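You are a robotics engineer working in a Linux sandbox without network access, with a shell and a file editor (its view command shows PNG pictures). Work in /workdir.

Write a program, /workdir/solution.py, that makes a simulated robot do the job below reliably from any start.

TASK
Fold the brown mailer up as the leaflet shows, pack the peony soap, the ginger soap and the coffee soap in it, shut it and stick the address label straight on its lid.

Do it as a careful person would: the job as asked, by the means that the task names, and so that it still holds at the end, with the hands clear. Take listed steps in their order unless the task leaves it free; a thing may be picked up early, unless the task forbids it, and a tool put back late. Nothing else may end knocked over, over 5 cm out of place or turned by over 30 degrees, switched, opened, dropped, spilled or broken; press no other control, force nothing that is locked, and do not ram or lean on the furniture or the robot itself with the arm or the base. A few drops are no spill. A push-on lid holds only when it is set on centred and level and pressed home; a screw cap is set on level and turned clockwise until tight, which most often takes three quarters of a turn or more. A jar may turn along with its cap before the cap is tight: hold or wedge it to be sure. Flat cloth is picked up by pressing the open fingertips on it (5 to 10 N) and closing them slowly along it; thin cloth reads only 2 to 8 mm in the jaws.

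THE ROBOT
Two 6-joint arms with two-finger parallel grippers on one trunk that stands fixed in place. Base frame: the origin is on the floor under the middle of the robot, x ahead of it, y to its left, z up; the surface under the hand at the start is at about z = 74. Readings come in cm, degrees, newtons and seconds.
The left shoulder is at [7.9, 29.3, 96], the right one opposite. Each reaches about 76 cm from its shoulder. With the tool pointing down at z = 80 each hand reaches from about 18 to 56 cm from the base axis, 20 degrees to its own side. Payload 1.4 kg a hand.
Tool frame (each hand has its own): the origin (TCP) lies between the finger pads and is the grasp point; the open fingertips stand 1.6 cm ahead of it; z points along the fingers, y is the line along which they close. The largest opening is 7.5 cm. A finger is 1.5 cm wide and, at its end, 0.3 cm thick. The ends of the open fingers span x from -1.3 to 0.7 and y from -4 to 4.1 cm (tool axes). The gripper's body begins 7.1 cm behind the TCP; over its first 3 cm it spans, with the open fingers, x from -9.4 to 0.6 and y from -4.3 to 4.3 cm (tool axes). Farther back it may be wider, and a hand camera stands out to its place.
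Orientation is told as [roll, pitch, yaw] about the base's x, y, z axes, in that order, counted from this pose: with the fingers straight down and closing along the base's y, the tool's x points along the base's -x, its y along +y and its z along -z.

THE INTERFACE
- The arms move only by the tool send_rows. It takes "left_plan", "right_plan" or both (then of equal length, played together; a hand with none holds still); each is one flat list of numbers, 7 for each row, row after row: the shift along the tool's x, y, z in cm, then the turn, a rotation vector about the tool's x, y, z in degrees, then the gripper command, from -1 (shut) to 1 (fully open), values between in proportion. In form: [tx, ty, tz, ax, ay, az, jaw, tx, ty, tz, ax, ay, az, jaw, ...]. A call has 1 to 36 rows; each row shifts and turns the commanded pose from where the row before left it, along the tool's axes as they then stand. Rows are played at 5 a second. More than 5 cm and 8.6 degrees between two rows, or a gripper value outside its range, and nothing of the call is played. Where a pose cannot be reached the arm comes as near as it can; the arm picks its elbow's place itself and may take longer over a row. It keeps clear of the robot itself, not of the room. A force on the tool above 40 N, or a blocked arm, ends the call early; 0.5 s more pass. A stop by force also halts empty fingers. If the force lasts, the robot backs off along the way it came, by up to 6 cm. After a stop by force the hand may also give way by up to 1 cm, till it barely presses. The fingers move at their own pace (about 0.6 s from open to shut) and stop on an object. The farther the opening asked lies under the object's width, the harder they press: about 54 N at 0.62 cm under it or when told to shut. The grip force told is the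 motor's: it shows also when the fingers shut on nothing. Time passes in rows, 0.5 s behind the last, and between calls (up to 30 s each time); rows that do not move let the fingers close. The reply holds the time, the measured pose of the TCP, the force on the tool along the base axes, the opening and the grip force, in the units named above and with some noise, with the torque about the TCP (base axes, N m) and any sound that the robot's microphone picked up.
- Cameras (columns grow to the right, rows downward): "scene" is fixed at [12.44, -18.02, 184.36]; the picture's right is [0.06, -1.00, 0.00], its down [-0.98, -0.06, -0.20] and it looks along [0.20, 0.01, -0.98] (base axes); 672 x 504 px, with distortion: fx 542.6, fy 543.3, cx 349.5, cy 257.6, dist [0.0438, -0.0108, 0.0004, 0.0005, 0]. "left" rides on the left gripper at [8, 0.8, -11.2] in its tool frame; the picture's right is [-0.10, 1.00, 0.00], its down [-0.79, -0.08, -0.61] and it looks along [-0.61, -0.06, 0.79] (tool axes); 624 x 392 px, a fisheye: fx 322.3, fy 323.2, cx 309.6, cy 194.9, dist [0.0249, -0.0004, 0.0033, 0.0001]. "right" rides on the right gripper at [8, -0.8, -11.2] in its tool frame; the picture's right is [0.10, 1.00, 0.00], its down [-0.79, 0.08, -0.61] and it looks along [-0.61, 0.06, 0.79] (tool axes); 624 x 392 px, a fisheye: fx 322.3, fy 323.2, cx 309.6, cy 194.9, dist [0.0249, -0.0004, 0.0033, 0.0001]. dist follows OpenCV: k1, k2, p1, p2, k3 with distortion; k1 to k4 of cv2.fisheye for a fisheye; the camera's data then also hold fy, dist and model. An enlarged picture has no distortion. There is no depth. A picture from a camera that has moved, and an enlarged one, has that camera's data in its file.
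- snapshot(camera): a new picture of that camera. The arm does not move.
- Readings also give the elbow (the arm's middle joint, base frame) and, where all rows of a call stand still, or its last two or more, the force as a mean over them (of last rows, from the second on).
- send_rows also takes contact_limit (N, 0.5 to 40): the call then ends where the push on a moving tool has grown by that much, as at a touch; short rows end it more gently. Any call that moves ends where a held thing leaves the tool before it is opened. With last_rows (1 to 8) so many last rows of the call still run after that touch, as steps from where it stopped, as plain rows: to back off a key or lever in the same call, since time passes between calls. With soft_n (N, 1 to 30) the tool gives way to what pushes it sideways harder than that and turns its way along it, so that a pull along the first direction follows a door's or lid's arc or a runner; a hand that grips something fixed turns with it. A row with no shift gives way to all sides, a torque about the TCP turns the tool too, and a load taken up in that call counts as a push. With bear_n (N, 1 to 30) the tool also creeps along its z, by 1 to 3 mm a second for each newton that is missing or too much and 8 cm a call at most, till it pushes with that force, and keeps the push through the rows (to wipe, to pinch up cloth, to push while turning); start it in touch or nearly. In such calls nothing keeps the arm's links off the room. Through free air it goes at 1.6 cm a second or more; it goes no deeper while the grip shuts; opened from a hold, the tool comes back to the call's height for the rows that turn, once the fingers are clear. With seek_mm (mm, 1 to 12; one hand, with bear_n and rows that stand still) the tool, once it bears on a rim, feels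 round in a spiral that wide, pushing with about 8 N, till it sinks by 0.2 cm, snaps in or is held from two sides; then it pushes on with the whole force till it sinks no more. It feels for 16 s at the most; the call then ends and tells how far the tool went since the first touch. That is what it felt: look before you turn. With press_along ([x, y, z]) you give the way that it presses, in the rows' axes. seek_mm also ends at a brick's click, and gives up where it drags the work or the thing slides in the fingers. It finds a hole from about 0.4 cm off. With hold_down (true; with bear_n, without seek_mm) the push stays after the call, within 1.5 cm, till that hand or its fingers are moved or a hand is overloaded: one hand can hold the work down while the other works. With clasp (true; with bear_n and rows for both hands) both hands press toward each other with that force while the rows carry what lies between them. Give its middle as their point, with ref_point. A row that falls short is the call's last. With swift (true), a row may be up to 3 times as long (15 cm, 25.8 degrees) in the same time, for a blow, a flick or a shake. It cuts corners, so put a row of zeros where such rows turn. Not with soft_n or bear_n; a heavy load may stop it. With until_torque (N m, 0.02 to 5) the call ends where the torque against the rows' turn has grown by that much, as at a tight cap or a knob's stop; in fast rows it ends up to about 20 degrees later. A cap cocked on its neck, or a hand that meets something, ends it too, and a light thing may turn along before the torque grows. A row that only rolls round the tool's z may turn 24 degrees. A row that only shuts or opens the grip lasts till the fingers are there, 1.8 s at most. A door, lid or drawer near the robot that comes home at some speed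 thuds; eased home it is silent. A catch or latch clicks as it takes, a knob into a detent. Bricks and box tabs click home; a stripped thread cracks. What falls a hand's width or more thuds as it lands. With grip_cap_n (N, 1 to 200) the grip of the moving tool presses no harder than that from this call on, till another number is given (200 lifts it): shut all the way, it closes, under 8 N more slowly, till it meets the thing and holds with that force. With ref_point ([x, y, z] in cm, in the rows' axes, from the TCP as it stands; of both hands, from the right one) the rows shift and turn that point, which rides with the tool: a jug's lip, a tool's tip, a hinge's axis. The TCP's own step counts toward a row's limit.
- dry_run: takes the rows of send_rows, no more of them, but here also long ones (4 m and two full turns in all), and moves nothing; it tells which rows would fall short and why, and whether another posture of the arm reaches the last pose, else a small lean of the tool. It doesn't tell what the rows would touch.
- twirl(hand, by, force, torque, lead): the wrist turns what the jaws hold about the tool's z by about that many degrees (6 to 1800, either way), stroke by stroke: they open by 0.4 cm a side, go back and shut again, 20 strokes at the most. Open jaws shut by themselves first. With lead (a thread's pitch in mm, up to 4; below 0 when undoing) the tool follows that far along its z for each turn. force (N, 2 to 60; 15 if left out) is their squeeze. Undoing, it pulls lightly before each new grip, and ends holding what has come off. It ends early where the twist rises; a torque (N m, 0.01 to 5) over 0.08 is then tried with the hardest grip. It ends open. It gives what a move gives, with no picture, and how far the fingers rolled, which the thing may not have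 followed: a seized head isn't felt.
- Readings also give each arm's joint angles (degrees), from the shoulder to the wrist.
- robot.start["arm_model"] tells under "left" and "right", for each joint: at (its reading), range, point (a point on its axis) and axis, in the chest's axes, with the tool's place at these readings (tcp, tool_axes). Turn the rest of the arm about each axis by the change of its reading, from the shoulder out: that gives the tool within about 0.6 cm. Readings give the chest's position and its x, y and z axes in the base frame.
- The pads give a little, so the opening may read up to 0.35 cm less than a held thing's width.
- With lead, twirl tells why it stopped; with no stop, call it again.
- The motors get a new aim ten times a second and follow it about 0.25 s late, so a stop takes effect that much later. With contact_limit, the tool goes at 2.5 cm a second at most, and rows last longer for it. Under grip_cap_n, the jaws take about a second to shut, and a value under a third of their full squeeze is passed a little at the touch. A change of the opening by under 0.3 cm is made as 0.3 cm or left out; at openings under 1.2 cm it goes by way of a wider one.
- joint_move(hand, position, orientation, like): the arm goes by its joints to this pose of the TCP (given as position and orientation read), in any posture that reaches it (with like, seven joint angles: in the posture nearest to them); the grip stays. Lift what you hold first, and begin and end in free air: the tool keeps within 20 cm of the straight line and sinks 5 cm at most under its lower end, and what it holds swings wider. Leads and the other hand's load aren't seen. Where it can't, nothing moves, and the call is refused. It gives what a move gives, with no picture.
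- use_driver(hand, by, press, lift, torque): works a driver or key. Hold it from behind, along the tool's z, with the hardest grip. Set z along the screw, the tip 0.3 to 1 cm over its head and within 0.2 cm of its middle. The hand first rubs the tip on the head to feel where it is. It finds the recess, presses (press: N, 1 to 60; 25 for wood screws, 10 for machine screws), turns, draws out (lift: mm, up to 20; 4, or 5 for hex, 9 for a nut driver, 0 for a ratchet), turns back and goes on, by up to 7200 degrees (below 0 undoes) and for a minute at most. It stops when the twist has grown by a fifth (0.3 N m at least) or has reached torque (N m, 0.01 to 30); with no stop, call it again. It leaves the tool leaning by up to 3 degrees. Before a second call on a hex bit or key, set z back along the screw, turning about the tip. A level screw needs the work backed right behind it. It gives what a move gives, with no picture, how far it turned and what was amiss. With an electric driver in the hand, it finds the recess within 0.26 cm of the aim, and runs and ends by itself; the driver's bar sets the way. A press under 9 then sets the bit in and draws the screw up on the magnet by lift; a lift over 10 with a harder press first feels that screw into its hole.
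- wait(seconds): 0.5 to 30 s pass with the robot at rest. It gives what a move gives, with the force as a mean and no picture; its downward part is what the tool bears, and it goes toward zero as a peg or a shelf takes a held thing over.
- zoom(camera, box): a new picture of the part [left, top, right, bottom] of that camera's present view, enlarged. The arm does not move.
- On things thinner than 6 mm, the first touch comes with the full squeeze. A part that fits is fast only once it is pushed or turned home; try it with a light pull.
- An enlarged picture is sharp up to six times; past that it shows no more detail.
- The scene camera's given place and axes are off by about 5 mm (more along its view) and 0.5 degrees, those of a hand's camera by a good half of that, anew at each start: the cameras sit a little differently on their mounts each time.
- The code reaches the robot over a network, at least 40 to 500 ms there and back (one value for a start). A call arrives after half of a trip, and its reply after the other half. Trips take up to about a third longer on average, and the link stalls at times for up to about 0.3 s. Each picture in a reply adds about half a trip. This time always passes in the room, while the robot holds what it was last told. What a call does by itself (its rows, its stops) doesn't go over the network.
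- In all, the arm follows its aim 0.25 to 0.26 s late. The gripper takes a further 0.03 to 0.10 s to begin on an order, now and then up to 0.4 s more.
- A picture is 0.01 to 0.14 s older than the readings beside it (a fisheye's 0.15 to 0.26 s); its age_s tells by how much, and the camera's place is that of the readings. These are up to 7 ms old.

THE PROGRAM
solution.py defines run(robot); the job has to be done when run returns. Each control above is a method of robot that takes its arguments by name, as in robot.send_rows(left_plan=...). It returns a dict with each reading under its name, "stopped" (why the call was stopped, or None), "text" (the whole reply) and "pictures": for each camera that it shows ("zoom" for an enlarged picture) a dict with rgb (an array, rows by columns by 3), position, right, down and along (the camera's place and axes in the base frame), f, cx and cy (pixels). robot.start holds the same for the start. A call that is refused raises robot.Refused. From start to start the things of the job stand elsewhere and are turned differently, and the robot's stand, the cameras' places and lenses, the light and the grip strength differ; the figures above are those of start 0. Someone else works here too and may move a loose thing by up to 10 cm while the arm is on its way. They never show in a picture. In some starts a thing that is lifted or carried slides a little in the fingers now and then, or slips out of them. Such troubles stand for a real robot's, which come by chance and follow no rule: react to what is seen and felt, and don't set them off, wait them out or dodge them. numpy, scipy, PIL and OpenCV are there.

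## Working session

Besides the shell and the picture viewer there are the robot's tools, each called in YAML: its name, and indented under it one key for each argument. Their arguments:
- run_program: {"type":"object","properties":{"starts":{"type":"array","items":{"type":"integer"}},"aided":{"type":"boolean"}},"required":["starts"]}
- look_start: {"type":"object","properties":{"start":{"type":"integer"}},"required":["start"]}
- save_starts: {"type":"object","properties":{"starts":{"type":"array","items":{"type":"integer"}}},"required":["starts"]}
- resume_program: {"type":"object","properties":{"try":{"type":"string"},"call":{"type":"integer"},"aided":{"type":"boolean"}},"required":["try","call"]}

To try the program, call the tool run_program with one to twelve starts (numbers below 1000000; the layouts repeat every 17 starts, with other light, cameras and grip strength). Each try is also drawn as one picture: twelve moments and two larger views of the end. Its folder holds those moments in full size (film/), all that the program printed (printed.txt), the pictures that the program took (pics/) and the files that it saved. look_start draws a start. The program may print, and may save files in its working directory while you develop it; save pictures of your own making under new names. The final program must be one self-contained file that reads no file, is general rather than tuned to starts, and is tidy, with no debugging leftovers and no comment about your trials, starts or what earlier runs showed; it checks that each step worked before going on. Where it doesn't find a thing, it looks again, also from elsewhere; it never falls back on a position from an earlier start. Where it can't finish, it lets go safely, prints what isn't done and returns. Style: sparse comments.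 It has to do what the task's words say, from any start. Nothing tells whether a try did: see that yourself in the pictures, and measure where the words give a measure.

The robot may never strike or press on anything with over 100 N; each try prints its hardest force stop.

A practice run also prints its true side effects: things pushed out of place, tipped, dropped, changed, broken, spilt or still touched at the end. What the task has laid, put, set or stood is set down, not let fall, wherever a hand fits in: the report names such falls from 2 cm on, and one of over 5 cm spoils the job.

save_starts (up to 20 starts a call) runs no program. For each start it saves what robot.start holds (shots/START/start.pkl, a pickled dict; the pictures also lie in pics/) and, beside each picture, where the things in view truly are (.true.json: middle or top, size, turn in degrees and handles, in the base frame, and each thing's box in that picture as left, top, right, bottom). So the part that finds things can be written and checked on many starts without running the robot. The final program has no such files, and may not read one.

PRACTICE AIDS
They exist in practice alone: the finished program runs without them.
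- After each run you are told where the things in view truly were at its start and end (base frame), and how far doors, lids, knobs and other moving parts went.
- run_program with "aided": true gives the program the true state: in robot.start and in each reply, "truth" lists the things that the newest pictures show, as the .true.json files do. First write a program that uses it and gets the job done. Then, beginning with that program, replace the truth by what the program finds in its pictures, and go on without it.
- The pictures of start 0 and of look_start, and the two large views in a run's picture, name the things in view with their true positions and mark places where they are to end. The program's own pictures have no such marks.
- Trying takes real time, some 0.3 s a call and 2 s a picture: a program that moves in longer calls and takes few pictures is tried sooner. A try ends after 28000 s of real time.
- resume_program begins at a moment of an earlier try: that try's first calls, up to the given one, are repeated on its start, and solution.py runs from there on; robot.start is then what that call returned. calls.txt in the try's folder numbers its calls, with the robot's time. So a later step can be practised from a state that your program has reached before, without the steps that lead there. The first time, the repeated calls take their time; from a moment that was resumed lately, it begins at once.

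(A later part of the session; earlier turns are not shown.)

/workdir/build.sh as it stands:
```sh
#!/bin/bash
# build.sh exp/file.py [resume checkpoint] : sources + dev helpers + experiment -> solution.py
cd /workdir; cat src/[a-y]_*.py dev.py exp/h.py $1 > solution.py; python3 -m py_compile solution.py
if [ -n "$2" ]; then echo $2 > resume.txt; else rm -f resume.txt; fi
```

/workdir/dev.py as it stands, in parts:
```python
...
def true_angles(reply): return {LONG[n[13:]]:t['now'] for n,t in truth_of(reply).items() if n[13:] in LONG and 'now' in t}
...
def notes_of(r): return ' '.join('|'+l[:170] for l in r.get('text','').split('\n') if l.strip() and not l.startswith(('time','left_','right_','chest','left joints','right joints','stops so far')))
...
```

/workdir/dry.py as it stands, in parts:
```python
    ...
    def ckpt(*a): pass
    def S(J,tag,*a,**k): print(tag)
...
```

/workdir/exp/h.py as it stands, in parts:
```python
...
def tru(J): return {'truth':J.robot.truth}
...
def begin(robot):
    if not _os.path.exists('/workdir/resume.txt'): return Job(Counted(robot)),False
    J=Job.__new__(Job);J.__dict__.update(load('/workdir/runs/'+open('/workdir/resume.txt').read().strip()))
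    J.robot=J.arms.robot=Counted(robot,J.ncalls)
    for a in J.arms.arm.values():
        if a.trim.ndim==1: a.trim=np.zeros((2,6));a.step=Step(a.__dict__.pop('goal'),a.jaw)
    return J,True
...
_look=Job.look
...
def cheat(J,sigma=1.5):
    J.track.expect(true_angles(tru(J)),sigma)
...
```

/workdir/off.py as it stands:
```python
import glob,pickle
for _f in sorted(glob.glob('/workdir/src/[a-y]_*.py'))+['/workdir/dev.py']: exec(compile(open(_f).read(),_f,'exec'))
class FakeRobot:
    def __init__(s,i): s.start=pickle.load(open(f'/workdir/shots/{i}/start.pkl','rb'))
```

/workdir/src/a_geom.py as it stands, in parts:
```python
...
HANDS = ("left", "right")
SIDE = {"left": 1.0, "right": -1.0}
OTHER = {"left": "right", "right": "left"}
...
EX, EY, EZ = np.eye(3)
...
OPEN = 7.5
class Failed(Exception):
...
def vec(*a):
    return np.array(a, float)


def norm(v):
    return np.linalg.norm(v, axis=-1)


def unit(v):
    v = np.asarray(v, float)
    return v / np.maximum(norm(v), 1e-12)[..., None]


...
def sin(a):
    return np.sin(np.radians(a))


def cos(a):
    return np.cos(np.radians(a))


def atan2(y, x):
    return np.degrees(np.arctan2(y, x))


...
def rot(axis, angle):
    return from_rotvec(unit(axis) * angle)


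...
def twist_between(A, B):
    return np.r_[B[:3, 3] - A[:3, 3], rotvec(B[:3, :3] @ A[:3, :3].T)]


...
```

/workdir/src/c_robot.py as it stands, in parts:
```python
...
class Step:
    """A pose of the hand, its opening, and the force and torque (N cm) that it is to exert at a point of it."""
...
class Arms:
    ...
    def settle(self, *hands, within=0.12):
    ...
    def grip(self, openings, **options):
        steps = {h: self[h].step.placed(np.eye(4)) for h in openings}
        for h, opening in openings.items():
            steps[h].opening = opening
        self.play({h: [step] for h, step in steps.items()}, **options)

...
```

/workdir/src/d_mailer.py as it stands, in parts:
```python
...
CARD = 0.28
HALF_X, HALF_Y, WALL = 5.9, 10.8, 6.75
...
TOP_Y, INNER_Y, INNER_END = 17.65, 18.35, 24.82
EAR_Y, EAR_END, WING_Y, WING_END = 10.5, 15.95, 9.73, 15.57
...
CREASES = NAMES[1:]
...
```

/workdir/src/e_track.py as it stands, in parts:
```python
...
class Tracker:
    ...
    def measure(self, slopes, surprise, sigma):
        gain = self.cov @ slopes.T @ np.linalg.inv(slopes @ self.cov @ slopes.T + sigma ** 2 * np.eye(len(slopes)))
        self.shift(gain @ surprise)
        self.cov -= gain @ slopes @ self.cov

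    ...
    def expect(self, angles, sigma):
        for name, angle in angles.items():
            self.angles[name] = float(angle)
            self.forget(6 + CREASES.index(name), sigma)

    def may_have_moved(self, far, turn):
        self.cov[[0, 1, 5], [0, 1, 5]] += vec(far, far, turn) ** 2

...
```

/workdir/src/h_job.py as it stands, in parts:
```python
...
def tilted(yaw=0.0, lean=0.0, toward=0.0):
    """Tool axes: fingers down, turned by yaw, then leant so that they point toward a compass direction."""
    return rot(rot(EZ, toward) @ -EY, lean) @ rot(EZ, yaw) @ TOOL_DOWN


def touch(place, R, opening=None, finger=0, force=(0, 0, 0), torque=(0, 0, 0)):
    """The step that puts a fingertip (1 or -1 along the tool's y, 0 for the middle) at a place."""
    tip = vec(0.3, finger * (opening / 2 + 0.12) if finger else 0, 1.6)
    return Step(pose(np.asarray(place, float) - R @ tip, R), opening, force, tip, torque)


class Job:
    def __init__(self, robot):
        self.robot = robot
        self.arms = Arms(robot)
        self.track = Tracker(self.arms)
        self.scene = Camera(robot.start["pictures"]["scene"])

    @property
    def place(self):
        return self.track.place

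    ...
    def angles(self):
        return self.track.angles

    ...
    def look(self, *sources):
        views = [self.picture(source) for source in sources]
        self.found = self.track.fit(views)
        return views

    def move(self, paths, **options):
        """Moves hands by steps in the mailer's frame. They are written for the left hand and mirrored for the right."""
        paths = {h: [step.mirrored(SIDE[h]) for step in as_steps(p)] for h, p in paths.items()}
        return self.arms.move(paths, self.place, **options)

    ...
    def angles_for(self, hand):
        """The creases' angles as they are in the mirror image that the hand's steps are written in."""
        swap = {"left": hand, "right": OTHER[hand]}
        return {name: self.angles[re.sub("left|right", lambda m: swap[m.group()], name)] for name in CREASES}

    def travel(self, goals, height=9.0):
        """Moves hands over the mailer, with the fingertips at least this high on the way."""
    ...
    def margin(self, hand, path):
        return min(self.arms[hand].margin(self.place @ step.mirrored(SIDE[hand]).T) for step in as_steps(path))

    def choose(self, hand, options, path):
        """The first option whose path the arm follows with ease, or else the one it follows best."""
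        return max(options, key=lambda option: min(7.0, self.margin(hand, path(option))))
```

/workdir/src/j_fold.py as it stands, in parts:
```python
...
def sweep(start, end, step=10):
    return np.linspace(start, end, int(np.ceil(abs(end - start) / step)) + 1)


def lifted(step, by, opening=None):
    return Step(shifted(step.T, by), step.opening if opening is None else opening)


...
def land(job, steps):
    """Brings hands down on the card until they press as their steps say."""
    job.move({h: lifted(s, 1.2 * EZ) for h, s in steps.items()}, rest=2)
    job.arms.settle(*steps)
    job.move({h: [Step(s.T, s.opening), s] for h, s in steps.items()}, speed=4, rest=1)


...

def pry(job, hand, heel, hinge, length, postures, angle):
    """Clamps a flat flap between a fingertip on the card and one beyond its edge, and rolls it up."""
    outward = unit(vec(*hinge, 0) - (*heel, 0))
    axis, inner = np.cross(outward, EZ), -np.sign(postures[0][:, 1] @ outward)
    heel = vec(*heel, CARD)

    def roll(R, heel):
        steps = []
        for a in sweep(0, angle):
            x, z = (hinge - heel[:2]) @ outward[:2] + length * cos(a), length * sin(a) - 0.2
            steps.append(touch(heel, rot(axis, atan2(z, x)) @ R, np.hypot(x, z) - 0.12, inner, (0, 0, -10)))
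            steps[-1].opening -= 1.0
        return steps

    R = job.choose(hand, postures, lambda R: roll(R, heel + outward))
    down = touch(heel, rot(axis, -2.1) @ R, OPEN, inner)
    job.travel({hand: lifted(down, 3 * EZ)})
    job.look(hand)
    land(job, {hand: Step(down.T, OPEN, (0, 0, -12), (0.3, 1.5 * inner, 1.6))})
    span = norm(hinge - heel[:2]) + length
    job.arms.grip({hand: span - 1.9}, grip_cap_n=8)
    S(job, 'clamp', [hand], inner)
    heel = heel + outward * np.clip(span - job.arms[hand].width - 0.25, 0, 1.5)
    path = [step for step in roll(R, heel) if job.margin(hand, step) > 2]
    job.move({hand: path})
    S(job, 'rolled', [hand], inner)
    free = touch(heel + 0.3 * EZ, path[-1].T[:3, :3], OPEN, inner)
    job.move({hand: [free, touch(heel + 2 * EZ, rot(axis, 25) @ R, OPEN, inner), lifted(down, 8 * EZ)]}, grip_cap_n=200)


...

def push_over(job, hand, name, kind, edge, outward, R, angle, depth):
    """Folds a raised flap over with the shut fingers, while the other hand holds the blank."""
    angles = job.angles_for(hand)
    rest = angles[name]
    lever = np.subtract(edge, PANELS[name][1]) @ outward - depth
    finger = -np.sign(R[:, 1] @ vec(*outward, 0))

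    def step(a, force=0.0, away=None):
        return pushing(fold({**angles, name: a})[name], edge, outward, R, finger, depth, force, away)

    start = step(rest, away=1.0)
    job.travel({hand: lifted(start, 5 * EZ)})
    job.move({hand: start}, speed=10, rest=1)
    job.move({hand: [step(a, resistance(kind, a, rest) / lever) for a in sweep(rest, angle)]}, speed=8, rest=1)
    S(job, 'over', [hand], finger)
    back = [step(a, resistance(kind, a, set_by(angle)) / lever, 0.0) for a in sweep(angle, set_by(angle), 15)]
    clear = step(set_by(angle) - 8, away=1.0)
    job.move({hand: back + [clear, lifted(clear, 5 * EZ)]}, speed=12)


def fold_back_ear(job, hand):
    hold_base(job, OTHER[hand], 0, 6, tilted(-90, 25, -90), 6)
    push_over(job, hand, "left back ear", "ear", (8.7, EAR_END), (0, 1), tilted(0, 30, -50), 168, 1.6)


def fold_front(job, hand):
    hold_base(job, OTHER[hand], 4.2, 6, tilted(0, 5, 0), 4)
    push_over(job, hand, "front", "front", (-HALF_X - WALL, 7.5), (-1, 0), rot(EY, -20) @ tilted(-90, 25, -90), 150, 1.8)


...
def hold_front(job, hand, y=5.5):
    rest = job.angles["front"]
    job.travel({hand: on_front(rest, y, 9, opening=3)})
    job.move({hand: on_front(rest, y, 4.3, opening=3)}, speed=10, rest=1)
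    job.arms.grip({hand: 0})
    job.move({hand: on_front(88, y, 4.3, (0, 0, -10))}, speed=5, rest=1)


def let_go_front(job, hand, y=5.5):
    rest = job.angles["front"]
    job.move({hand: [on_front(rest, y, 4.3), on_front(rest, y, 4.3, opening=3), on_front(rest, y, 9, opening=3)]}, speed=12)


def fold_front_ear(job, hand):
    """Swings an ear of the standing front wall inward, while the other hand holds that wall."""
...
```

View /workdir/runs/028_start10/film.png

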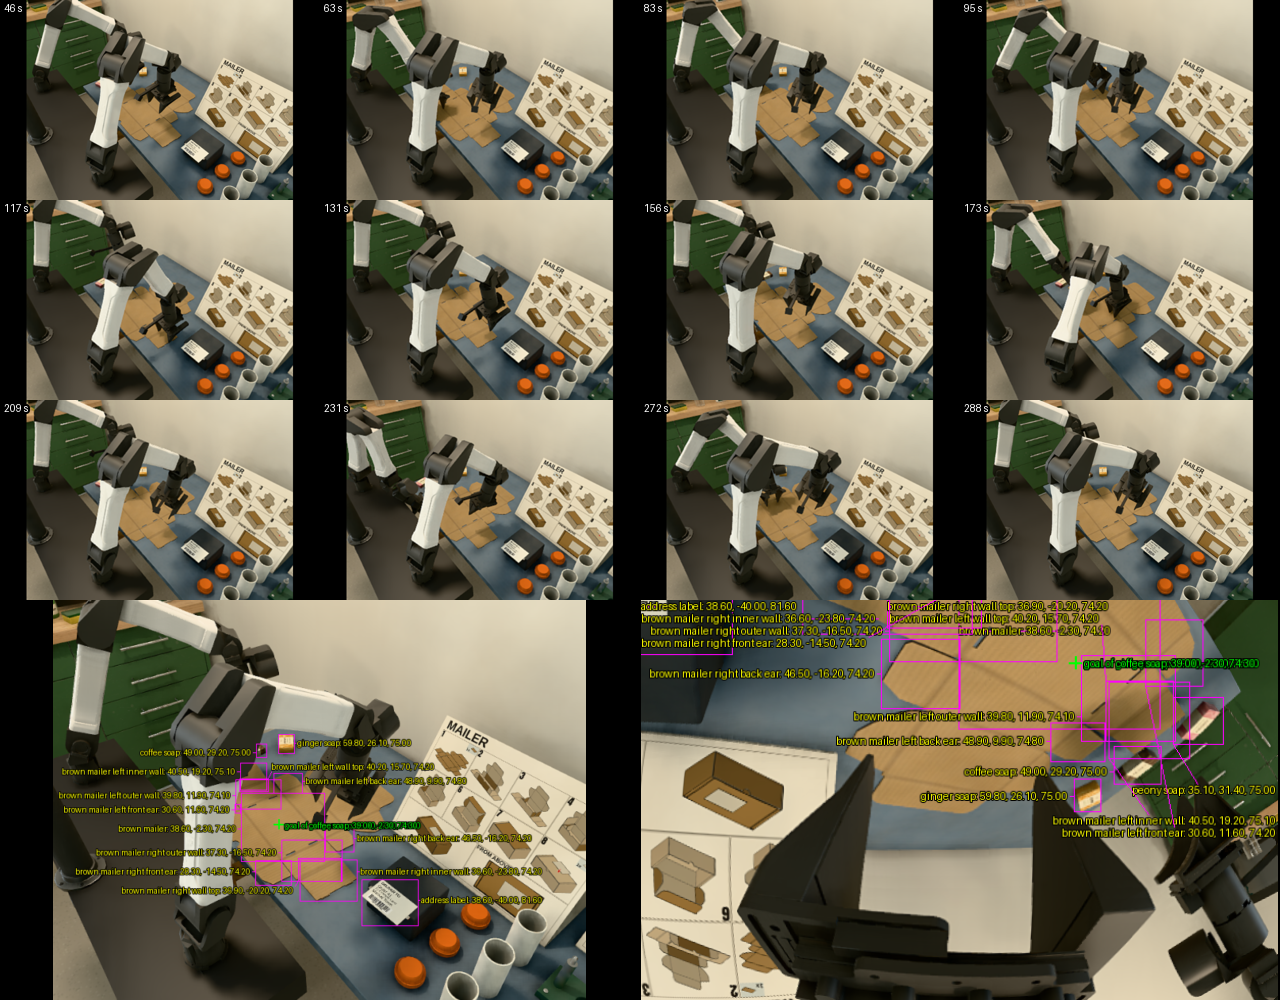

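```bash
cd /workdir && cat > exp/e15.py <<'EOF'
PARK=touch((0,17,13),tilted(-30,15,-60),7.5)
def trial(J,hand,name,heel,hinge,length,R,split,total,cap,pic=False):
    outward=unit(vec(*hinge,0)-(*heel,0));axis,inner=np.cross(outward,EZ),-np.sign(R[:,1]@outward);heel=vec(*heel,CARD)
    def roll(heel,an):
        steps=[]
        for a in an:
            x,z=(hinge-heel[:2])@outward[:2]+length*cos(a),length*sin(a)-.2
            steps.append(touch(heel,rot(axis,atan2(z,x))@R,np.hypot(x,z)-.12,inner,(0,0,-10)));steps[-1].opening-=1.0
        return steps
    down=touch(heel,rot(axis,-2.1)@R,OPEN,inner)
    J.move({hand:lifted(down,1.2*EZ)},rest=2,grip_cap_n=200);_look(J,hand);J.move({hand:lifted(down,1.0*EZ)});J.arms.settle(hand)
    J.move({hand:[Step(down.T,OPEN),Step(down.T,OPEN,(0,0,-total),(.3,split*inner,1.6))]},speed=4,rest=1)
    span=norm(hinge-heel[:2])+length
    J.arms.grip({hand:span-1.5},grip_cap_n=cap);w=J.arms[hand].width;g=J.arms.reply[hand+'_gripper_force']
    e=twist_between(J.arms[hand].goal,J.arms[hand].at)
    if pic: J.robot.snapshot(camera=hand)
    heel=heel+outward*np.clip(span-w-.25,0,1.5)
    J.move({hand:roll(heel,[0,4,8,13])},rest=1)
    r=J.robot.snapshot(camera=hand) if pic else None
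    print(name,'lean%.0f'%np.degrees(np.arccos(-R[2,2])),split,total,cap,'w%.2f g%.1f'%(w,g),'tilt%.1f'%((J.place[:3,:3].T@e[3:]*(SIDE[hand],1,SIDE[hand]))@axis),'-> w%.2f'%J.arms[hand].width,'a',true_angles(tru(J)).get(name),notes_of(J.arms.reply),flush=True)
    J.move({hand:[lifted(touch(heel,rot(axis,8)@R,OPEN,inner),.3*EZ),lifted(down,1.5*EZ)]},grip_cap_n=200);J.track.may_have_moved(.4,1.5)
def run(robot):
    J,resumed=begin(robot)
    J.travel({'left':PARK,'right':touch((8.4,12,4),tilted(0,10,0),7.5)})
    k=0
    for lean in (22,8):
        for split,total,cap in ((1.5,12,8),(0,12,8),(-1.5,12,8),(-1.5,12,4),(-1.5,12,16)):
            trial(J,'right','right back ear',(8.4,9.0),(8.4,EAR_Y),EAR_END-EAR_Y,tilted(0,lean,0),split,total,cap,pic=cap==8)
    J.travel({'right':PARK});J.travel({'left':touch((-9,6,4),tilted(-90,20,-90),7.5)})
    for lean in (27,10):
        for split,total,cap in ((1.5,12,8),(0,12,8),(-1.5,12,8),(-1.5,12,16)):
            trial(J,'left','front',(-5.6,6),(-HALF_X,6),WALL,tilted(-90,lean,-90),split,total,cap)
EOF
./build.sh exp/e15.py 026_start10/ck_placed.pkl
```

```text
(no output)
```

resume_program:
  try: "026_start10"
  call: 40
  aided: true

```text
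start 10: the program ran to its end; ended at 326 s after 201 calls; force stops 0; side effects: none; picture: runs/029_start10/film.png
truly, at the start (base frame, cm): brown mailer middle [37.3, -3.3, 74.1], turned -107.0 degrees; peony soap middle [35.1, 31.4, 75.0], turned -165.0 degrees; brown mailer inside top [37.7, -3.4, 74.3], turned -107.0 degrees; ginger soap middle [59.8, 26.1, 75.0], turned -124.0 degrees; coffee soap middle [49.0, 29.2, 75.0], turned -1.0 degrees; address label middle [38.6, -40.0, 81.6], turned -86.0 degrees; brown mailer right outer wall middle [33.2, -16.9, 74.1], turned to -0.0 degrees (shut 90.0, open 0.0); brown mailer front wall middle [28.4, -0.6, 74.1], turned to 0.0 degrees (shut 90.0, open 0.0); brown mailer right front ear middle [24.7, -13.2, 74.1], turned to -0.0 degrees (shut 90.0, open 0.0); brown mailer right wall top middle [32.1, -20.5, 74.1], turned to 0.0 degrees (shut 90.0, open 0.0); brown mailer back wall middle [46.2, -6.0, 74.1], turned to -0.0 degrees (shut 90.0, open 0.0); brown mailer right back ear middle [42.3, -18.5, 74.1], turned to 0.0 degrees (shut 90.0, open 0.0); brown mailer right inner wall middle [31.0, -24.0, 74.1], turned to 0.0 degrees (shut 90.0, open 0.0); brown mailer left front ear middle [32.3, 11.9, 74.1], turned to -0.0 degrees (shut 90.0, open 0.0); brown mailer left outer wall middle [41.4, 10.3, 74.1], turned to -0.0 degrees (shut 90.0, open 0.0); brown mailer right lid wing middle [51.4, -20.3, 74.1], turned to 0.0 degrees (shut 90.0, open 0.0)
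truly, at the end (base frame, cm): brown mailer middle [38.0, -2.4, 74.2], turned -87.0 degrees; peony soap middle [35.1, 31.4, 75.0], turned -165.0 degrees; brown mailer inside top [38.4, -2.3, 74.3], turned -87.0 degrees; ginger soap middle [59.8, 26.1, 75.0], turned -124.0 degrees; coffee soap middle [49.0, 29.2, 75.0], turned -1.0 degrees; address label middle [38.6, -40.0, 81.6], turned -86.0 degrees; brown mailer front wall middle [28.7, -2.9, 74.2], turned to 0.1 degrees (shut 90.0, open 0.0); brown mailer left front ear middle [28.1, 10.2, 74.2], turned to 0.6 degrees (shut 90.0, open 0.0); brown mailer left outer wall middle [37.1, 11.9, 74.2], turned to 0.2 degrees (shut 90.0, open 0.0); brown mailer right wall top middle [39.1, -20.3, 74.2], turned to -0.0 degrees (shut 90.0, open 0.0); brown mailer right outer wall middle [38.9, -16.6, 74.2], turned to 0.1 degrees (shut 90.0, open 0.0); brown mailer right inner wall middle [39.3, -24.0, 74.2], turned to -0.1 degrees (shut 90.0, open 0.0); brown mailer left wall top middle [36.9, 15.6, 74.2], turned to 0.1 degrees (shut 90.0, open 0.0); brown mailer right back ear middle [47.9, -14.9, 74.2], turned to 0.1 degrees (shut 90.0, open 0.0); brown mailer right front ear middle [29.7, -16.0, 74.2], turned to 0.1 degrees (shut 90.0, open 0.0); brown mailer left inner wall middle [36.7, 19.3, 74.2], turned to -0.1 degrees (shut 90.0, open 0.0)
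truly, parts that move: brown mailer right outer wall turns from 90 (shut) to 0 (open) degrees: -0 at the start, -0 to 0.2 on the way, 0.1 at the end; brown mailer front wall turns from 90 (shut) to 0 (open) degrees: 0 at the start, 0 to 15.1 on the way, 0.1 at the end; brown mailer right front ear turns from 90 (shut) to 0 (open) degrees: -0 at the start, -0 to 0.1 on the way, 0.1 at the end; brown mailer right wall top turns from 90 (shut) to 0 (open) degrees: 0 at the start, 0 to 0.2 on the way, -0 at the end; brown mailer back wall turns from 90 (shut) to 0 (open) degrees: -0 at the start, -0 to 0.1 on the way, -0 at the end; brown mailer right back ear turns from 90 (shut) to 0 (open) degrees: 0 at the start, 0 to 13.5 on the way, 0.1 at the end; brown mailer right inner wall turns from 90 (shut) to 0 (open) degrees: 0 at the start, -0.1 to 0 on the way, -0.1 at the end; brown mailer left front ear turns from 90 (shut) to 0 (open) degrees: -0 at the start, -0 to 0.6 on the way, 0.6 at the end
right back ear lean22 1.5 12 8 w6.16 g5.5 tilt0.3 -> w5.40 a 0.7 
right back ear lean22 0 12 8 w6.31 g6.2 tilt0.1 -> w5.28 a 0.2 
right back ear lean22 -1.5 12 8 w6.31 g6.1 tilt-0.1 -> w5.36 a 0.7 
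right back ear lean22 -1.5 12 4 w6.54 g3.2 tilt-0.3 -> w5.43 a 0.0 
right back ear lean22 -1.5 12 16 w5.59 g10.2 tilt0.3 -> w4.90 a 12.7 
right back ear lean8 1.5 12 8 w6.31 g6.8 tilt-0.0 -> w5.47 a 0.3 
right back ear lean8 0 12 8 w6.38 g9.7 tilt-0.0 -> w5.43 a 0.0 
right back ear lean8 -1.5 12 8 w5.55 g9.3 tilt-0.6 -> w4.86 a 13.5 
right back ear lean8 -1.5 12 4 w5.66 g2.9 tilt-0.5 -> w4.60 a 0.2 
right back ear lean8 -1.5 12 16 w5.55 g7.2 tilt-0.4 -> w4.67 a 12.6 
front lean27 1.5 12 8 w6.50 g7.0 tilt0.6 -> w6.16 a 13.0 
front lean27 0 12 8 w6.54 g8.3 tilt0.3 -> w6.54 a 13.1 
front lean27 -1.5 12 8 w6.19 g6.0 tilt-0.0 -> w5.40 a 0.0 
front lean27 -1.5 12 16 w6.88 g9.6 tilt-0.9 -> w6.54 a 13.1 
front lean10 1.5 12 8 w6.42 g9.7 tilt-0.9 -> w6.35 a 13.9 
front lean10 0 12 8 w6.27 g12.1 tilt-1.4 -> w6.19 a 14.5 
front lean10 -1.5 12 8 w6.65 g6.4 tilt-1.4 -> w6.35 a 14.1 
front lean10 -1.5 12 16 w6.61 g13.6 tilt-1.6 -> w6.46 a 15.1
```

```bash
cd /workdir && ls runs/029_start10/pics/*.png | tr '\n' ' '; cat mont.py
```

```text
runs/029_start10/pics/051_right.png runs/029_start10/pics/054_right.png runs/029_start10/pics/065_right.png runs/029_start10/pics/067_right.png runs/029_start10/pics/070_right.png runs/029_start10/pics/081_right.png runs/029_start10/pics/083_right.png runs/029_start10/pics/086_right.png runs/029_start10/pics/097_right.png runs/029_start10/pics/099_right.png runs/029_start10/pics/102_right.png runs/029_start10/pics/112_right.png runs/029_start10/pics/124_right.png runs/029_start10/pics/134_right.png runs/029_start10/pics/136_right.png runs/029_start10/pics/139_right.png runs/029_start10/pics/145_right.png runs/029_start10/pics/147_right.png runs/029_start10/pics/151_right.png runs/029_start10/pics/160_right.png runs/029_start10/pics/162_right.png runs/029_start10/pics/165_right.png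 runs/029_start10/pics/176_right.png runs/029_start10/pics/191_left.png runs/029_start10/pics/203_left.png runs/029_start10/pics/216_left.png runs/029_start10/pics/228_left.png runs/029_start10/pics/237_left.png runs/029_start10/pics/249_left.png runs/029_start10/pics/261_left.png runs/029_start10/pics/273_left.png import sys,glob
from PIL import Image,ImageDraw
def mont(fs,out,cols=3,w=None):
    ims=[Image.open(f).convert('RGB') for f in fs]
    if w: ims=[i.resize((w,int(i.height*w/i.width)),Image.LANCZOS) for i in ims]
    W=max(i.width for i in ims);H=max(i.height for i in ims)
    M=Image.new('RGB',(W*min(cols,len(ims)),H*((len(ims)+cols-1)//cols)))
    for j,(i,f) in enumerate(zip(ims,fs)):
        ImageDraw.Draw(i).text((3,3),f.split('/')[-1],fill=(255,255,0))
        M.paste(i,((j%cols)*W,(j//cols)*H))
    M.save(out)
if __name__=='__main__':
    a=sys.argv[1:]
    mont(a[3:],a[0],int(a[1]),int(a[2]) or None)
```

```bash
cd /workdir && python3 - <<'EOF'
from PIL import Image
import numpy as np
fs=['051','065','067','097','099','160','162','165']
M=Image.new('RGB',(1320,4*300))
for j,f in enumerate(fs):
    im=Image.open(f'runs/029_start10/pics/{f}_right.png').convert('RGB').crop((200,150,420,250)).resize((660,300),Image.BICUBIC)
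    M.paste(im,((j%2)*660,(j//2)*300))
M.save('pics/m.png')
EOF
```

```text
(no output)
```

View /workdir/pics/m.png

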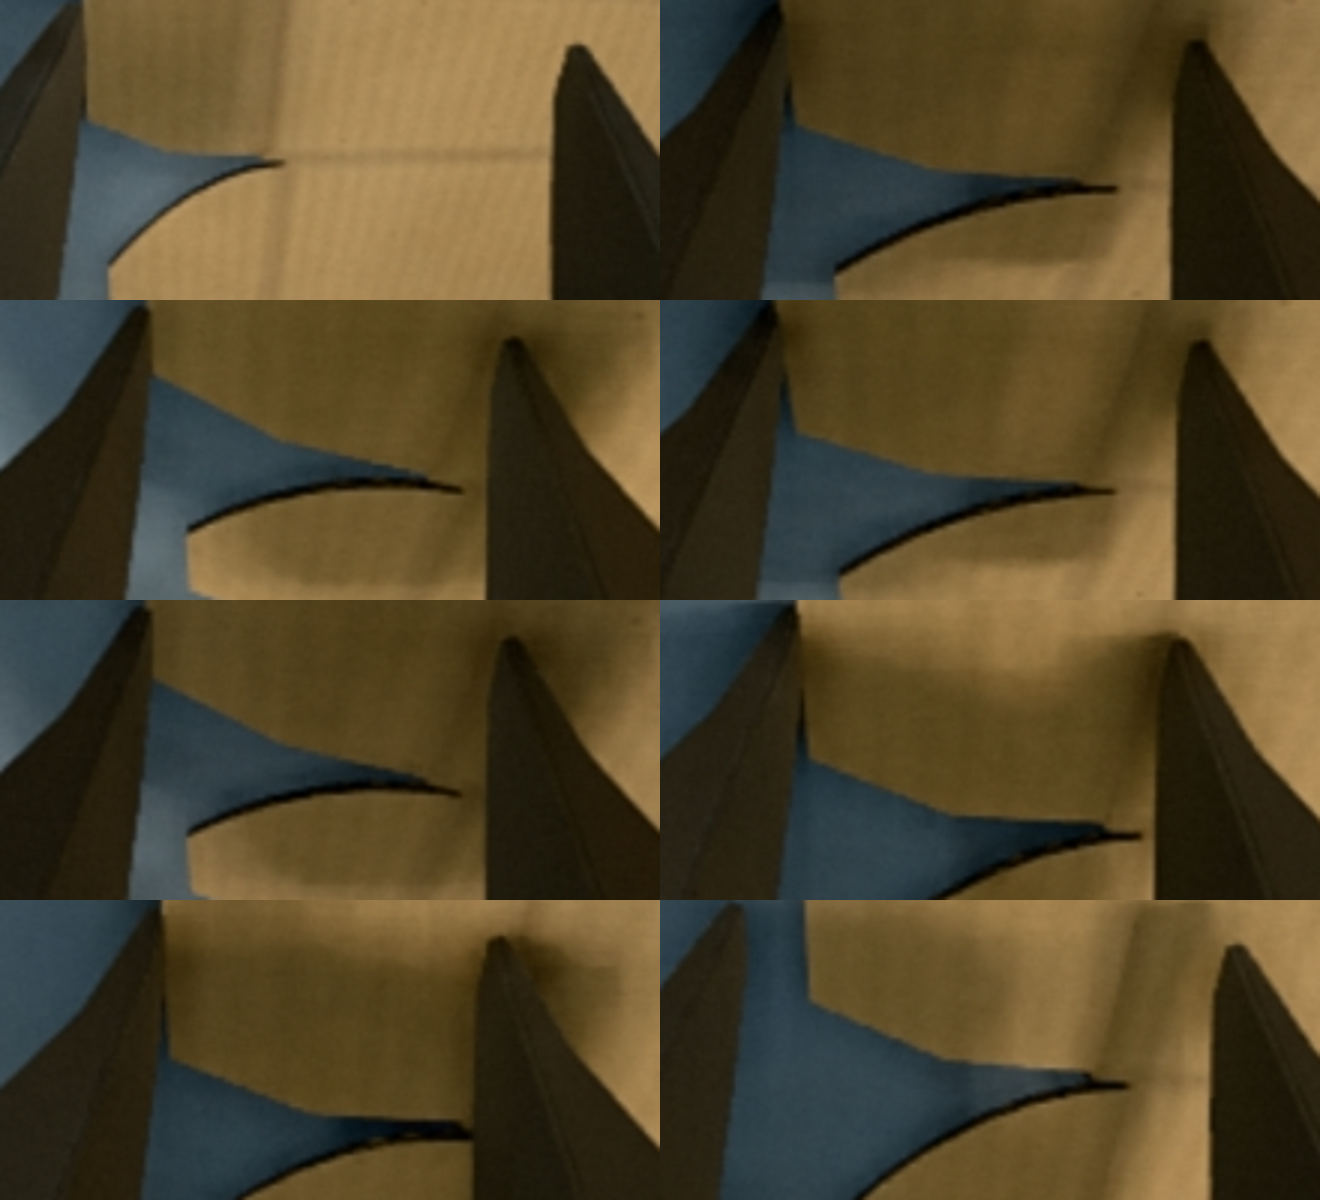

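```bash
cd /workdir && python3 - <<'EOF'
s=open('src/j_fold.py').read()
a=s.index('def pry(');b=s.index('def push_over')
s=s[:a]+'''def pry(job, hand, name, hinge, outward, length, postures, angle):
    """Clamps a flat flap between a fingertip in its crease and one beyond its edge, and rolls it up."""
    hinge, outward = vec(*hinge, CARD), vec(*outward, 0)
    axis, inner = np.cross(outward, EZ), -np.sign(postures[0][:, 1] @ outward)

    def rolled(R, a):
        step = touch(hinge, rot(axis, a - 2) @ R, length - 0.3, inner, (0, 0, -12))
        step.opening -= 0.3 + min(a / 10, 1)
        return step

    R = job.choose(hand, postures, lambda R: rolled(R, angle))
    roll = [rolled(R, a) for a in (0, 0, 1, 2, 4, 7, *sweep(10, angle, 5)) if job.margin(hand, rolled(R, a)) > 2]
    down = touch(hinge - 0.35 * outward, rot(axis, -2.3) @ R, min(OPEN, length + 1.2), inner)
    for _ in range(4):
        job.travel({hand: lifted(down, 2.5 * EZ)})
        job.look(hand)
        land(job, {hand: Step(down.T, down.opening, (0, 0, -12))})
        job.move({hand: Step(down.T, length - 0.4, (0, 0, -12))}, rest=6, grip_cap_n=20)
        S(job, 'clamp', [hand], inner)
        job.move({hand: roll})
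        S(job, 'rolled', [hand], inner)
        held = job.arms[hand].width > length - 1.25
        free = touch(hinge + 0.3 * EZ, roll[-1].T[:3, :3], OPEN, inner)
        job.move({hand: [free, touch(hinge + 2 * EZ, rot(axis, 25) @ R, OPEN, inner), lifted(down, 7 * EZ, OPEN)]},
                 rest=2, grip_cap_n=200)
        job.track.may_have_moved(0.4, 1.5)
        if job.measure(hand, name, 18 if held else 0, 8, hand) > 11:
            return
    raise Failed(f"the {name} flap would not lift")


def pry_side(job, hand):
    pry(job, hand, "left inner", (0, INNER_Y), (0, 1), INNER_END - INNER_Y, [tilted(0, a, 0) for a in (10, 18, 26)], 55)


def pry_back_ear(job, hand):
    pry(job, hand, "left back ear", (8.6, EAR_Y), (0, 1), EAR_END - EAR_Y, [tilted(0, a, 0) for a in (15, 22, 28)], 55)


def pry_front(job, hand):
    pry(job, hand, "front", (-HALF_X, 6), (-1, 0), WALL, [tilted(-90, a, -90) for a in (12, 20, 27)], 48)


'''+s[b:]
open('src/j_fold.py','w').write(s)
s=open('src/h_job.py').read()
s=s.replace('''    def move(self, paths''','''    def measure(self, hand, name, guess, sigma, *sources):
        """Looks for a crease's angle near a guess. The name is the one in the hand's mirror image."""
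        name = own(hand, name)
        self.track.expect({name: guess}, sigma)
        self.look(*sources)
        return self.angles[name]

    def move(self, paths''').replace('''        swap = {"left": hand, "right": OTHER[hand]}
        return {name: self.angles[re.sub("left|right", lambda m: swap[m.group()], name)] for name in CREASES}
''','''        return {name: self.angles[own(hand, name)] for name in CREASES}
''').replace('''class Job:''','''def own(hand, name):
    """A panel's name, given its name in the mirror image that the hand's steps are written in."""
    return re.sub("left|right", lambda m: hand if m.group() == "left" else OTHER[hand], name)


class Job:''')
open('src/h_job.py','w').write(s)
EOF
cat > exp/e14.py <<'EOF'
def after(J,tag,nominal,*src):
    J.track.expect(nominal,6)
    if 'DRY' not in globals():
        J.track.may_have_moved(.4,1.5);J.look(*src);S(J,tag,[])
        for k,v in nominal.items():
            if abs(true_angles(tru(J)).get(k,v)-v)>15: raise Failed(tag)
        cheat(J)
    else: print(tag)
PARK=touch((0,17,13),tilted(-30,15,-60),7.5)
def run(robot):
    J,resumed=begin(robot)
    J.travel({'right':PARK})
    pry_front(J,'left')
    for h in HANDS:
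        pry_side(J,h)
        pry_back_ear(J,h)
        J.travel({h:PARK})
    J.travel({'left':touch((-12,8,9),tilted(-90,25,-90),0)})
    ckpt(J,'pried')
    fold_front(J,'left');J.travel({h:PARK for h in HANDS});after(J,'frontf',{'front':80},*HANDS)
    ckpt(J,'front')
    for h in HANDS:
        o=OTHER[h]
        hold_front(J,o);S(J,'hold',[o]);fold_front_ear(J,h);let_go_front(J,o)
        J.travel({h:PARK,o:PARK});after(J,'fearf',{h+' front ear':93},h,o)
    ckpt(J,'fears')
    for h in HANDS:
        o=OTHER[h]
        fold_back_ear(J,h)
        J.travel({h:PARK,o:PARK});after(J,'earf',{h+' back ear':90},h,o)
    ckpt(J,'ears')
EOF
python3 dry.py exp/e14.py 026_start10/ck_placed.pkl 2>&1 | grep -v '^    [lr] n[0-9]* m[0-9]*  *$' | head -12; ./build.sh exp/e14.py 026_start10/ck_placed.pkl
```

```text
    l n4 m48 T/tipB:-0.2 B/tipA:-0.1 
    l n7 m48 F/tipB:-0.2 T/tipB:-0.2 
clamp
    l n15 m6 B/tipA:-0.1 F/tipA:-0.1 T/tipB:-0.1 F/tipB:-0.1 
rolled
    l n4 m48 T/tipB:-0.2 B/tipA:-0.1 
    l n7 m48 F/tipB:-0.2 T/tipB:-0.2 
clamp
    l n15 m6 B/tipA:-0.1 F/tipA:-0.1 T/tipB:-0.1 F/tipB:-0.1 
rolled
    l n4 m48 T/tipB:-0.2 B/tipA:-0.1 
    l n7 m48 F/tipB:-0.2 T/tipB:-0.2 
```

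resume_program:
  try: "026_start10"
  call: 40
  aided: true

```text
start 10: the program crashed; ended at 135 s after 50 calls; force stops 1, the hardest at 40 N; side effects: none; picture: runs/030_start10/film.png
truly, at the start (base frame, cm): brown mailer middle [37.3, -3.3, 74.1], turned -107.0 degrees; peony soap middle [35.1, 31.4, 75.0], turned -165.0 degrees; brown mailer inside top [37.7, -3.4, 74.3], turned -107.0 degrees; ginger soap middle [59.8, 26.1, 75.0], turned -124.0 degrees; coffee soap middle [49.0, 29.2, 75.0], turned -1.0 degrees; address label middle [38.6, -40.0, 81.6], turned -86.0 degrees; brown mailer right outer wall middle [33.2, -16.9, 74.1], turned to -0.0 degrees (shut 90.0, open 0.0); brown mailer front wall middle [28.4, -0.6, 74.1], turned to 0.0 degrees (shut 90.0, open 0.0); brown mailer right front ear middle [24.7, -13.2, 74.1], turned to -0.0 degrees (shut 90.0, open 0.0); brown mailer right wall top middle [32.1, -20.5, 74.1], turned to 0.0 degrees (shut 90.0, open 0.0); brown mailer back wall middle [46.2, -6.0, 74.1], turned to -0.0 degrees (shut 90.0, open 0.0); brown mailer right back ear middle [42.3, -18.5, 74.1], turned to 0.0 degrees (shut 90.0, open 0.0); brown mailer right inner wall middle [31.0, -24.0, 74.1], turned to 0.0 degrees (shut 90.0, open 0.0); brown mailer left front ear middle [32.3, 11.9, 74.1], turned to -0.0 degrees (shut 90.0, open 0.0); brown mailer left outer wall middle [41.4, 10.3, 74.1], turned to -0.0 degrees (shut 90.0, open 0.0); brown mailer right lid wing middle [51.4, -20.3, 74.1], turned to 0.0 degrees (shut 90.0, open 0.0)
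truly, at the end (base frame, cm): brown mailer middle [37.9, 0.8, 74.2], turned -92.0 degrees; peony soap middle [35.1, 31.4, 75.0], turned -165.0 degrees; brown mailer inside top [38.3, 0.7, 74.3], turned -92.0 degrees; ginger soap middle [59.8, 26.1, 75.0], turned -124.0 degrees; coffee soap middle [49.0, 29.2, 75.0], turned -1.0 degrees; address label middle [38.6, -40.0, 81.6], turned -86.0 degrees; brown mailer left inner wall middle [38.7, 21.3, 76.6], turned to 47.0 degrees (shut 90.0, open 0.0); brown mailer left wall top middle [38.6, 18.7, 74.2], turned to 0.1 degrees (shut 90.0, open 0.0); brown mailer left outer wall middle [38.5, 15.0, 74.2], turned to -0.0 degrees (shut 90.0, open 0.0); brown mailer left front ear middle [29.5, 14.2, 75.2], turned to 0.1 degrees (shut 90.0, open 0.0); brown mailer right inner wall middle [37.0, -20.9, 74.2], turned to 0.0 degrees (shut 90.0, open 0.0); brown mailer right wall top middle [37.2, -17.2, 74.2], turned to 0.2 degrees (shut 90.0, open 0.0); brown mailer left back ear middle [47.6, 13.5, 74.2], turned to 0.2 degrees (shut 90.0, open 0.0); brown mailer right outer wall middle [37.3, -13.5, 74.2], turned to -0.0 degrees (shut 90.0, open 0.0); brown mailer right back ear middle [46.5, -12.7, 74.2], turned to 0.3 degrees (shut 90.0, open 0.0); brown mailer right front ear middle [28.4, -12.0, 75.2], turned to 0.1 degrees (shut 90.0, open 0.0)
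truly, parts that move: brown mailer right outer wall turns from 90 (shut) to 0 (open) degrees: -0 at the start, -0 to 0.3 on the way, -0 at the end; brown mailer front wall turns from 90 (shut) to 0 (open) degrees: 0 at the start, 0 to 48.5 on the way, 19.3 at the end; brown mailer right front ear turns from 90 (shut) to 0 (open) degrees: -0 at the start, -0 to 0.1 on the way, 0.1 at the end; brown mailer right wall top turns from 90 (shut) to 0 (open) degrees: 0 at the start, 0 to 0.2 on the way, 0.2 at the end; brown mailer back wall turns from 90 (shut) to 0 (open) degrees: -0 at the start, -0 to -0 on the way, -0 at the end; brown mailer right back ear turns from 90 (shut) to 0 (open) degrees: 0 at the start, 0 to 0.3 on the way, 0.3 at the end; brown mailer right inner wall turns from 90 (shut) to 0 (open) degrees: 0 at the start, 0 to 0 on the way, 0 at the end; brown mailer left front ear turns from 90 (shut) to 0 (open) degrees: -0 at the start, -0 to 0.1 on the way, 0.1 at the end
  look43  [133 134] [39.05 -1.52] -0.7 
clamp l[-6.4 6.4 0.1] e[-0.3 0.4 -0.1][1. 0. 0.] x[ 2. -1. -15.] w6.4 M[-0.1 -0.3] -0  
rolled l[-6.3 6. 1. ] e[-0.2 0. 0.5][ 0. 0. -0.] x[ 1. -0. -11.] w5.8 M[-0. -0.2] 1 F48 
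  look49  [137 141] [38.76 -1.29] -0.1 
  look51  [105 115] [38.79 -1.23] -0.3 
clamp l[-0.6 18.8 0. ] e[-0.6 0.1 -0.3][0. 1. 0.] x[ 0. -1. -10.] w6.1 M[-0.1 -0.1] -1  
rolled l[-0.3 18.7 1.4] e[-0.3 -0. 0.7][0. 1. 0.] x[ 1. -0. -12.] w5.0 M[-0.3 -0.1] -1 li55 
  look61  [105 125] [38.48 -1.09] -0.9 li0/24
  look63  [ 83 116] [38.5  -1.07] -1.0 li-1/24
clamp l[-0.3 18.6 0.1] e[-0.3 -0.1 -0.2][ 0. 0. -1.] x[ 0. -1. -9.] w6.0 M[-0.1 0.3] -1 li22 
rolled l[-0. 18.4 1.2] e[-0. -0.3 0.4][-1. 0. -0.] x[ 0. -0. -11.] w5.0 M[-0.1 0.3] -1 li79 
  look69  [108 139] [38.16 -0.55] -1.1 li0/36
  look71  [ 53 115] [38.18 -0.53] -1.1 li0/36
clamp l[-0.2 18.7 0.1] e[-0.2 -0. -0.2][0. 0. 0.] x[ 0. -2. -11.] w6.1 M[-0.1 0.4] -1 li36 
rolled l[ 0. 18.5 0.5] e[ 0. -0.3 -0.3][-1. -0. -0.] x[-0. -1. -9.] w4.8 M[-0.1 0.5] -1 li92 lt4 
  look80  [115 140] [37.92  0.1 ] -1.5 li-1/45
  look82  [ 86 119] [37.94  0.19] -1.6 li-2/45
clamp l[-0.4 18.6 0.1] e[-0.4 0. -0.2][ 0. 0. -0.] x[ 0. -2. -11.] w6.2 M[0. 0.3] -0 li44 lt-1 
rolled l[-0.2 18.5 0.5] e[-0.2 -0.3 -0.4][-1. 1. -0.] x[ 0. -1. -9.] w4.8 M[-0.1 0.6] -0 li93 lt4 
  look90  [107 137] [37.77  0.91] -2.1 li0/47
Traceback (most recent call last):
  File "solution.py", line 1213, in run
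    pry_side(J,h)
    ~~~~~~~~^^^^^
  File "solution.py", line 1020, in pry_side
    pry(job, hand, "left inner", (0, INNER_Y), (0, 1), INNER_END - INNER_Y, [tilted(0, a, 0) for a in (10, 18, 26)], 55)
    ~~~^^^^^^^^^^^^^^^^^^^^^^^^^^^^^^^^^^^^^^^^^^^^^^^^^^^^^^^^^^^^^^^^^^^^^^^^^^^^^^^^^^^^^^^^^^^^^^^^^^^^^^^^^^^^^^^^^
  File "solution.py", line 1016, in pry
    raise Failed(f"the {name} flap would not lift")
<run_path>.Failed: the left inner flap would not lift
```

```bash
cd /workdir; head -22 runs/030*/printed.txt
```

```text
  look43  [133 134] [39.05 -1.52] -0.7 
clamp l[-6.4 6.4 0.1] e[-0.3 0.4 -0.1][1. 0. 0.] x[ 2. -1. -15.] w6.4 M[-0.1 -0.3] -0  
rolled l[-6.3 6. 1. ] e[-0.2 0. 0.5][ 0. 0. -0.] x[ 1. -0. -11.] w5.8 M[-0. -0.2] 1 F48 
  look49  [137 141] [38.76 -1.29] -0.1 
  look51  [105 115] [38.79 -1.23] -0.3 
clamp l[-0.6 18.8 0. ] e[-0.6 0.1 -0.3][0. 1. 0.] x[ 0. -1. -10.] w6.1 M[-0.1 -0.1] -1  
rolled l[-0.3 18.7 1.4] e[-0.3 -0. 0.7][0. 1. 0.] x[ 1. -0. -12.] w5.0 M[-0.3 -0.1] -1 li55 
  look61  [105 125] [38.48 -1.09] -0.9 li0/24
  look63  [ 83 116] [38.5  -1.07] -1.0 li-1/24
clamp l[-0.3 18.6 0.1] e[-0.3 -0.1 -0.2][ 0. 0. -1.] x[ 0. -1. -9.] w6.0 M[-0.1 0.3] -1 li22 
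rolled l[-0. 18.4 1.2] e[-0. -0.3 0.4][-1. 0. -0.] x[ 0. -0. -11.] w5.0 M[-0.1 0.3] -1 li79 
  look69  [108 139] [38.16 -0.55] -1.1 li0/36
  look71  [ 53 115] [38.18 -0.53] -1.1 li0/36
clamp l[-0.2 18.7 0.1] e[-0.2 -0. -0.2][0. 0. 0.] x[ 0. -2. -11.] w6.1 M[-0.1 0.4] -1 li36 
rolled l[ 0. 18.5 0.5] e[ 0. -0.3 -0.3][-1. -0. -0.] x[-0. -1. -9.] w4.8 M[-0.1 0.5] -1 li92 lt4 
  look80  [115 140] [37.92  0.1 ] -1.5 li-1/45
  look82  [ 86 119] [37.94  0.19] -1.6 li-2/45
clamp l[-0.4 18.6 0.1] e[-0.4 0. -0.2][ 0. 0. -0.] x[ 0. -2. -11.] w6.2 M[0. 0.3] -0 li44 lt-1 
rolled l[-0.2 18.5 0.5] e[-0.2 -0.3 -0.4][-1. 1. -0.] x[ 0. -1. -9.] w4.8 M[-0.1 0.6] -0 li93 lt4 
  look90  [107 137] [37.77  0.91] -2.1 li0/47
Traceback (most recent call last):
```

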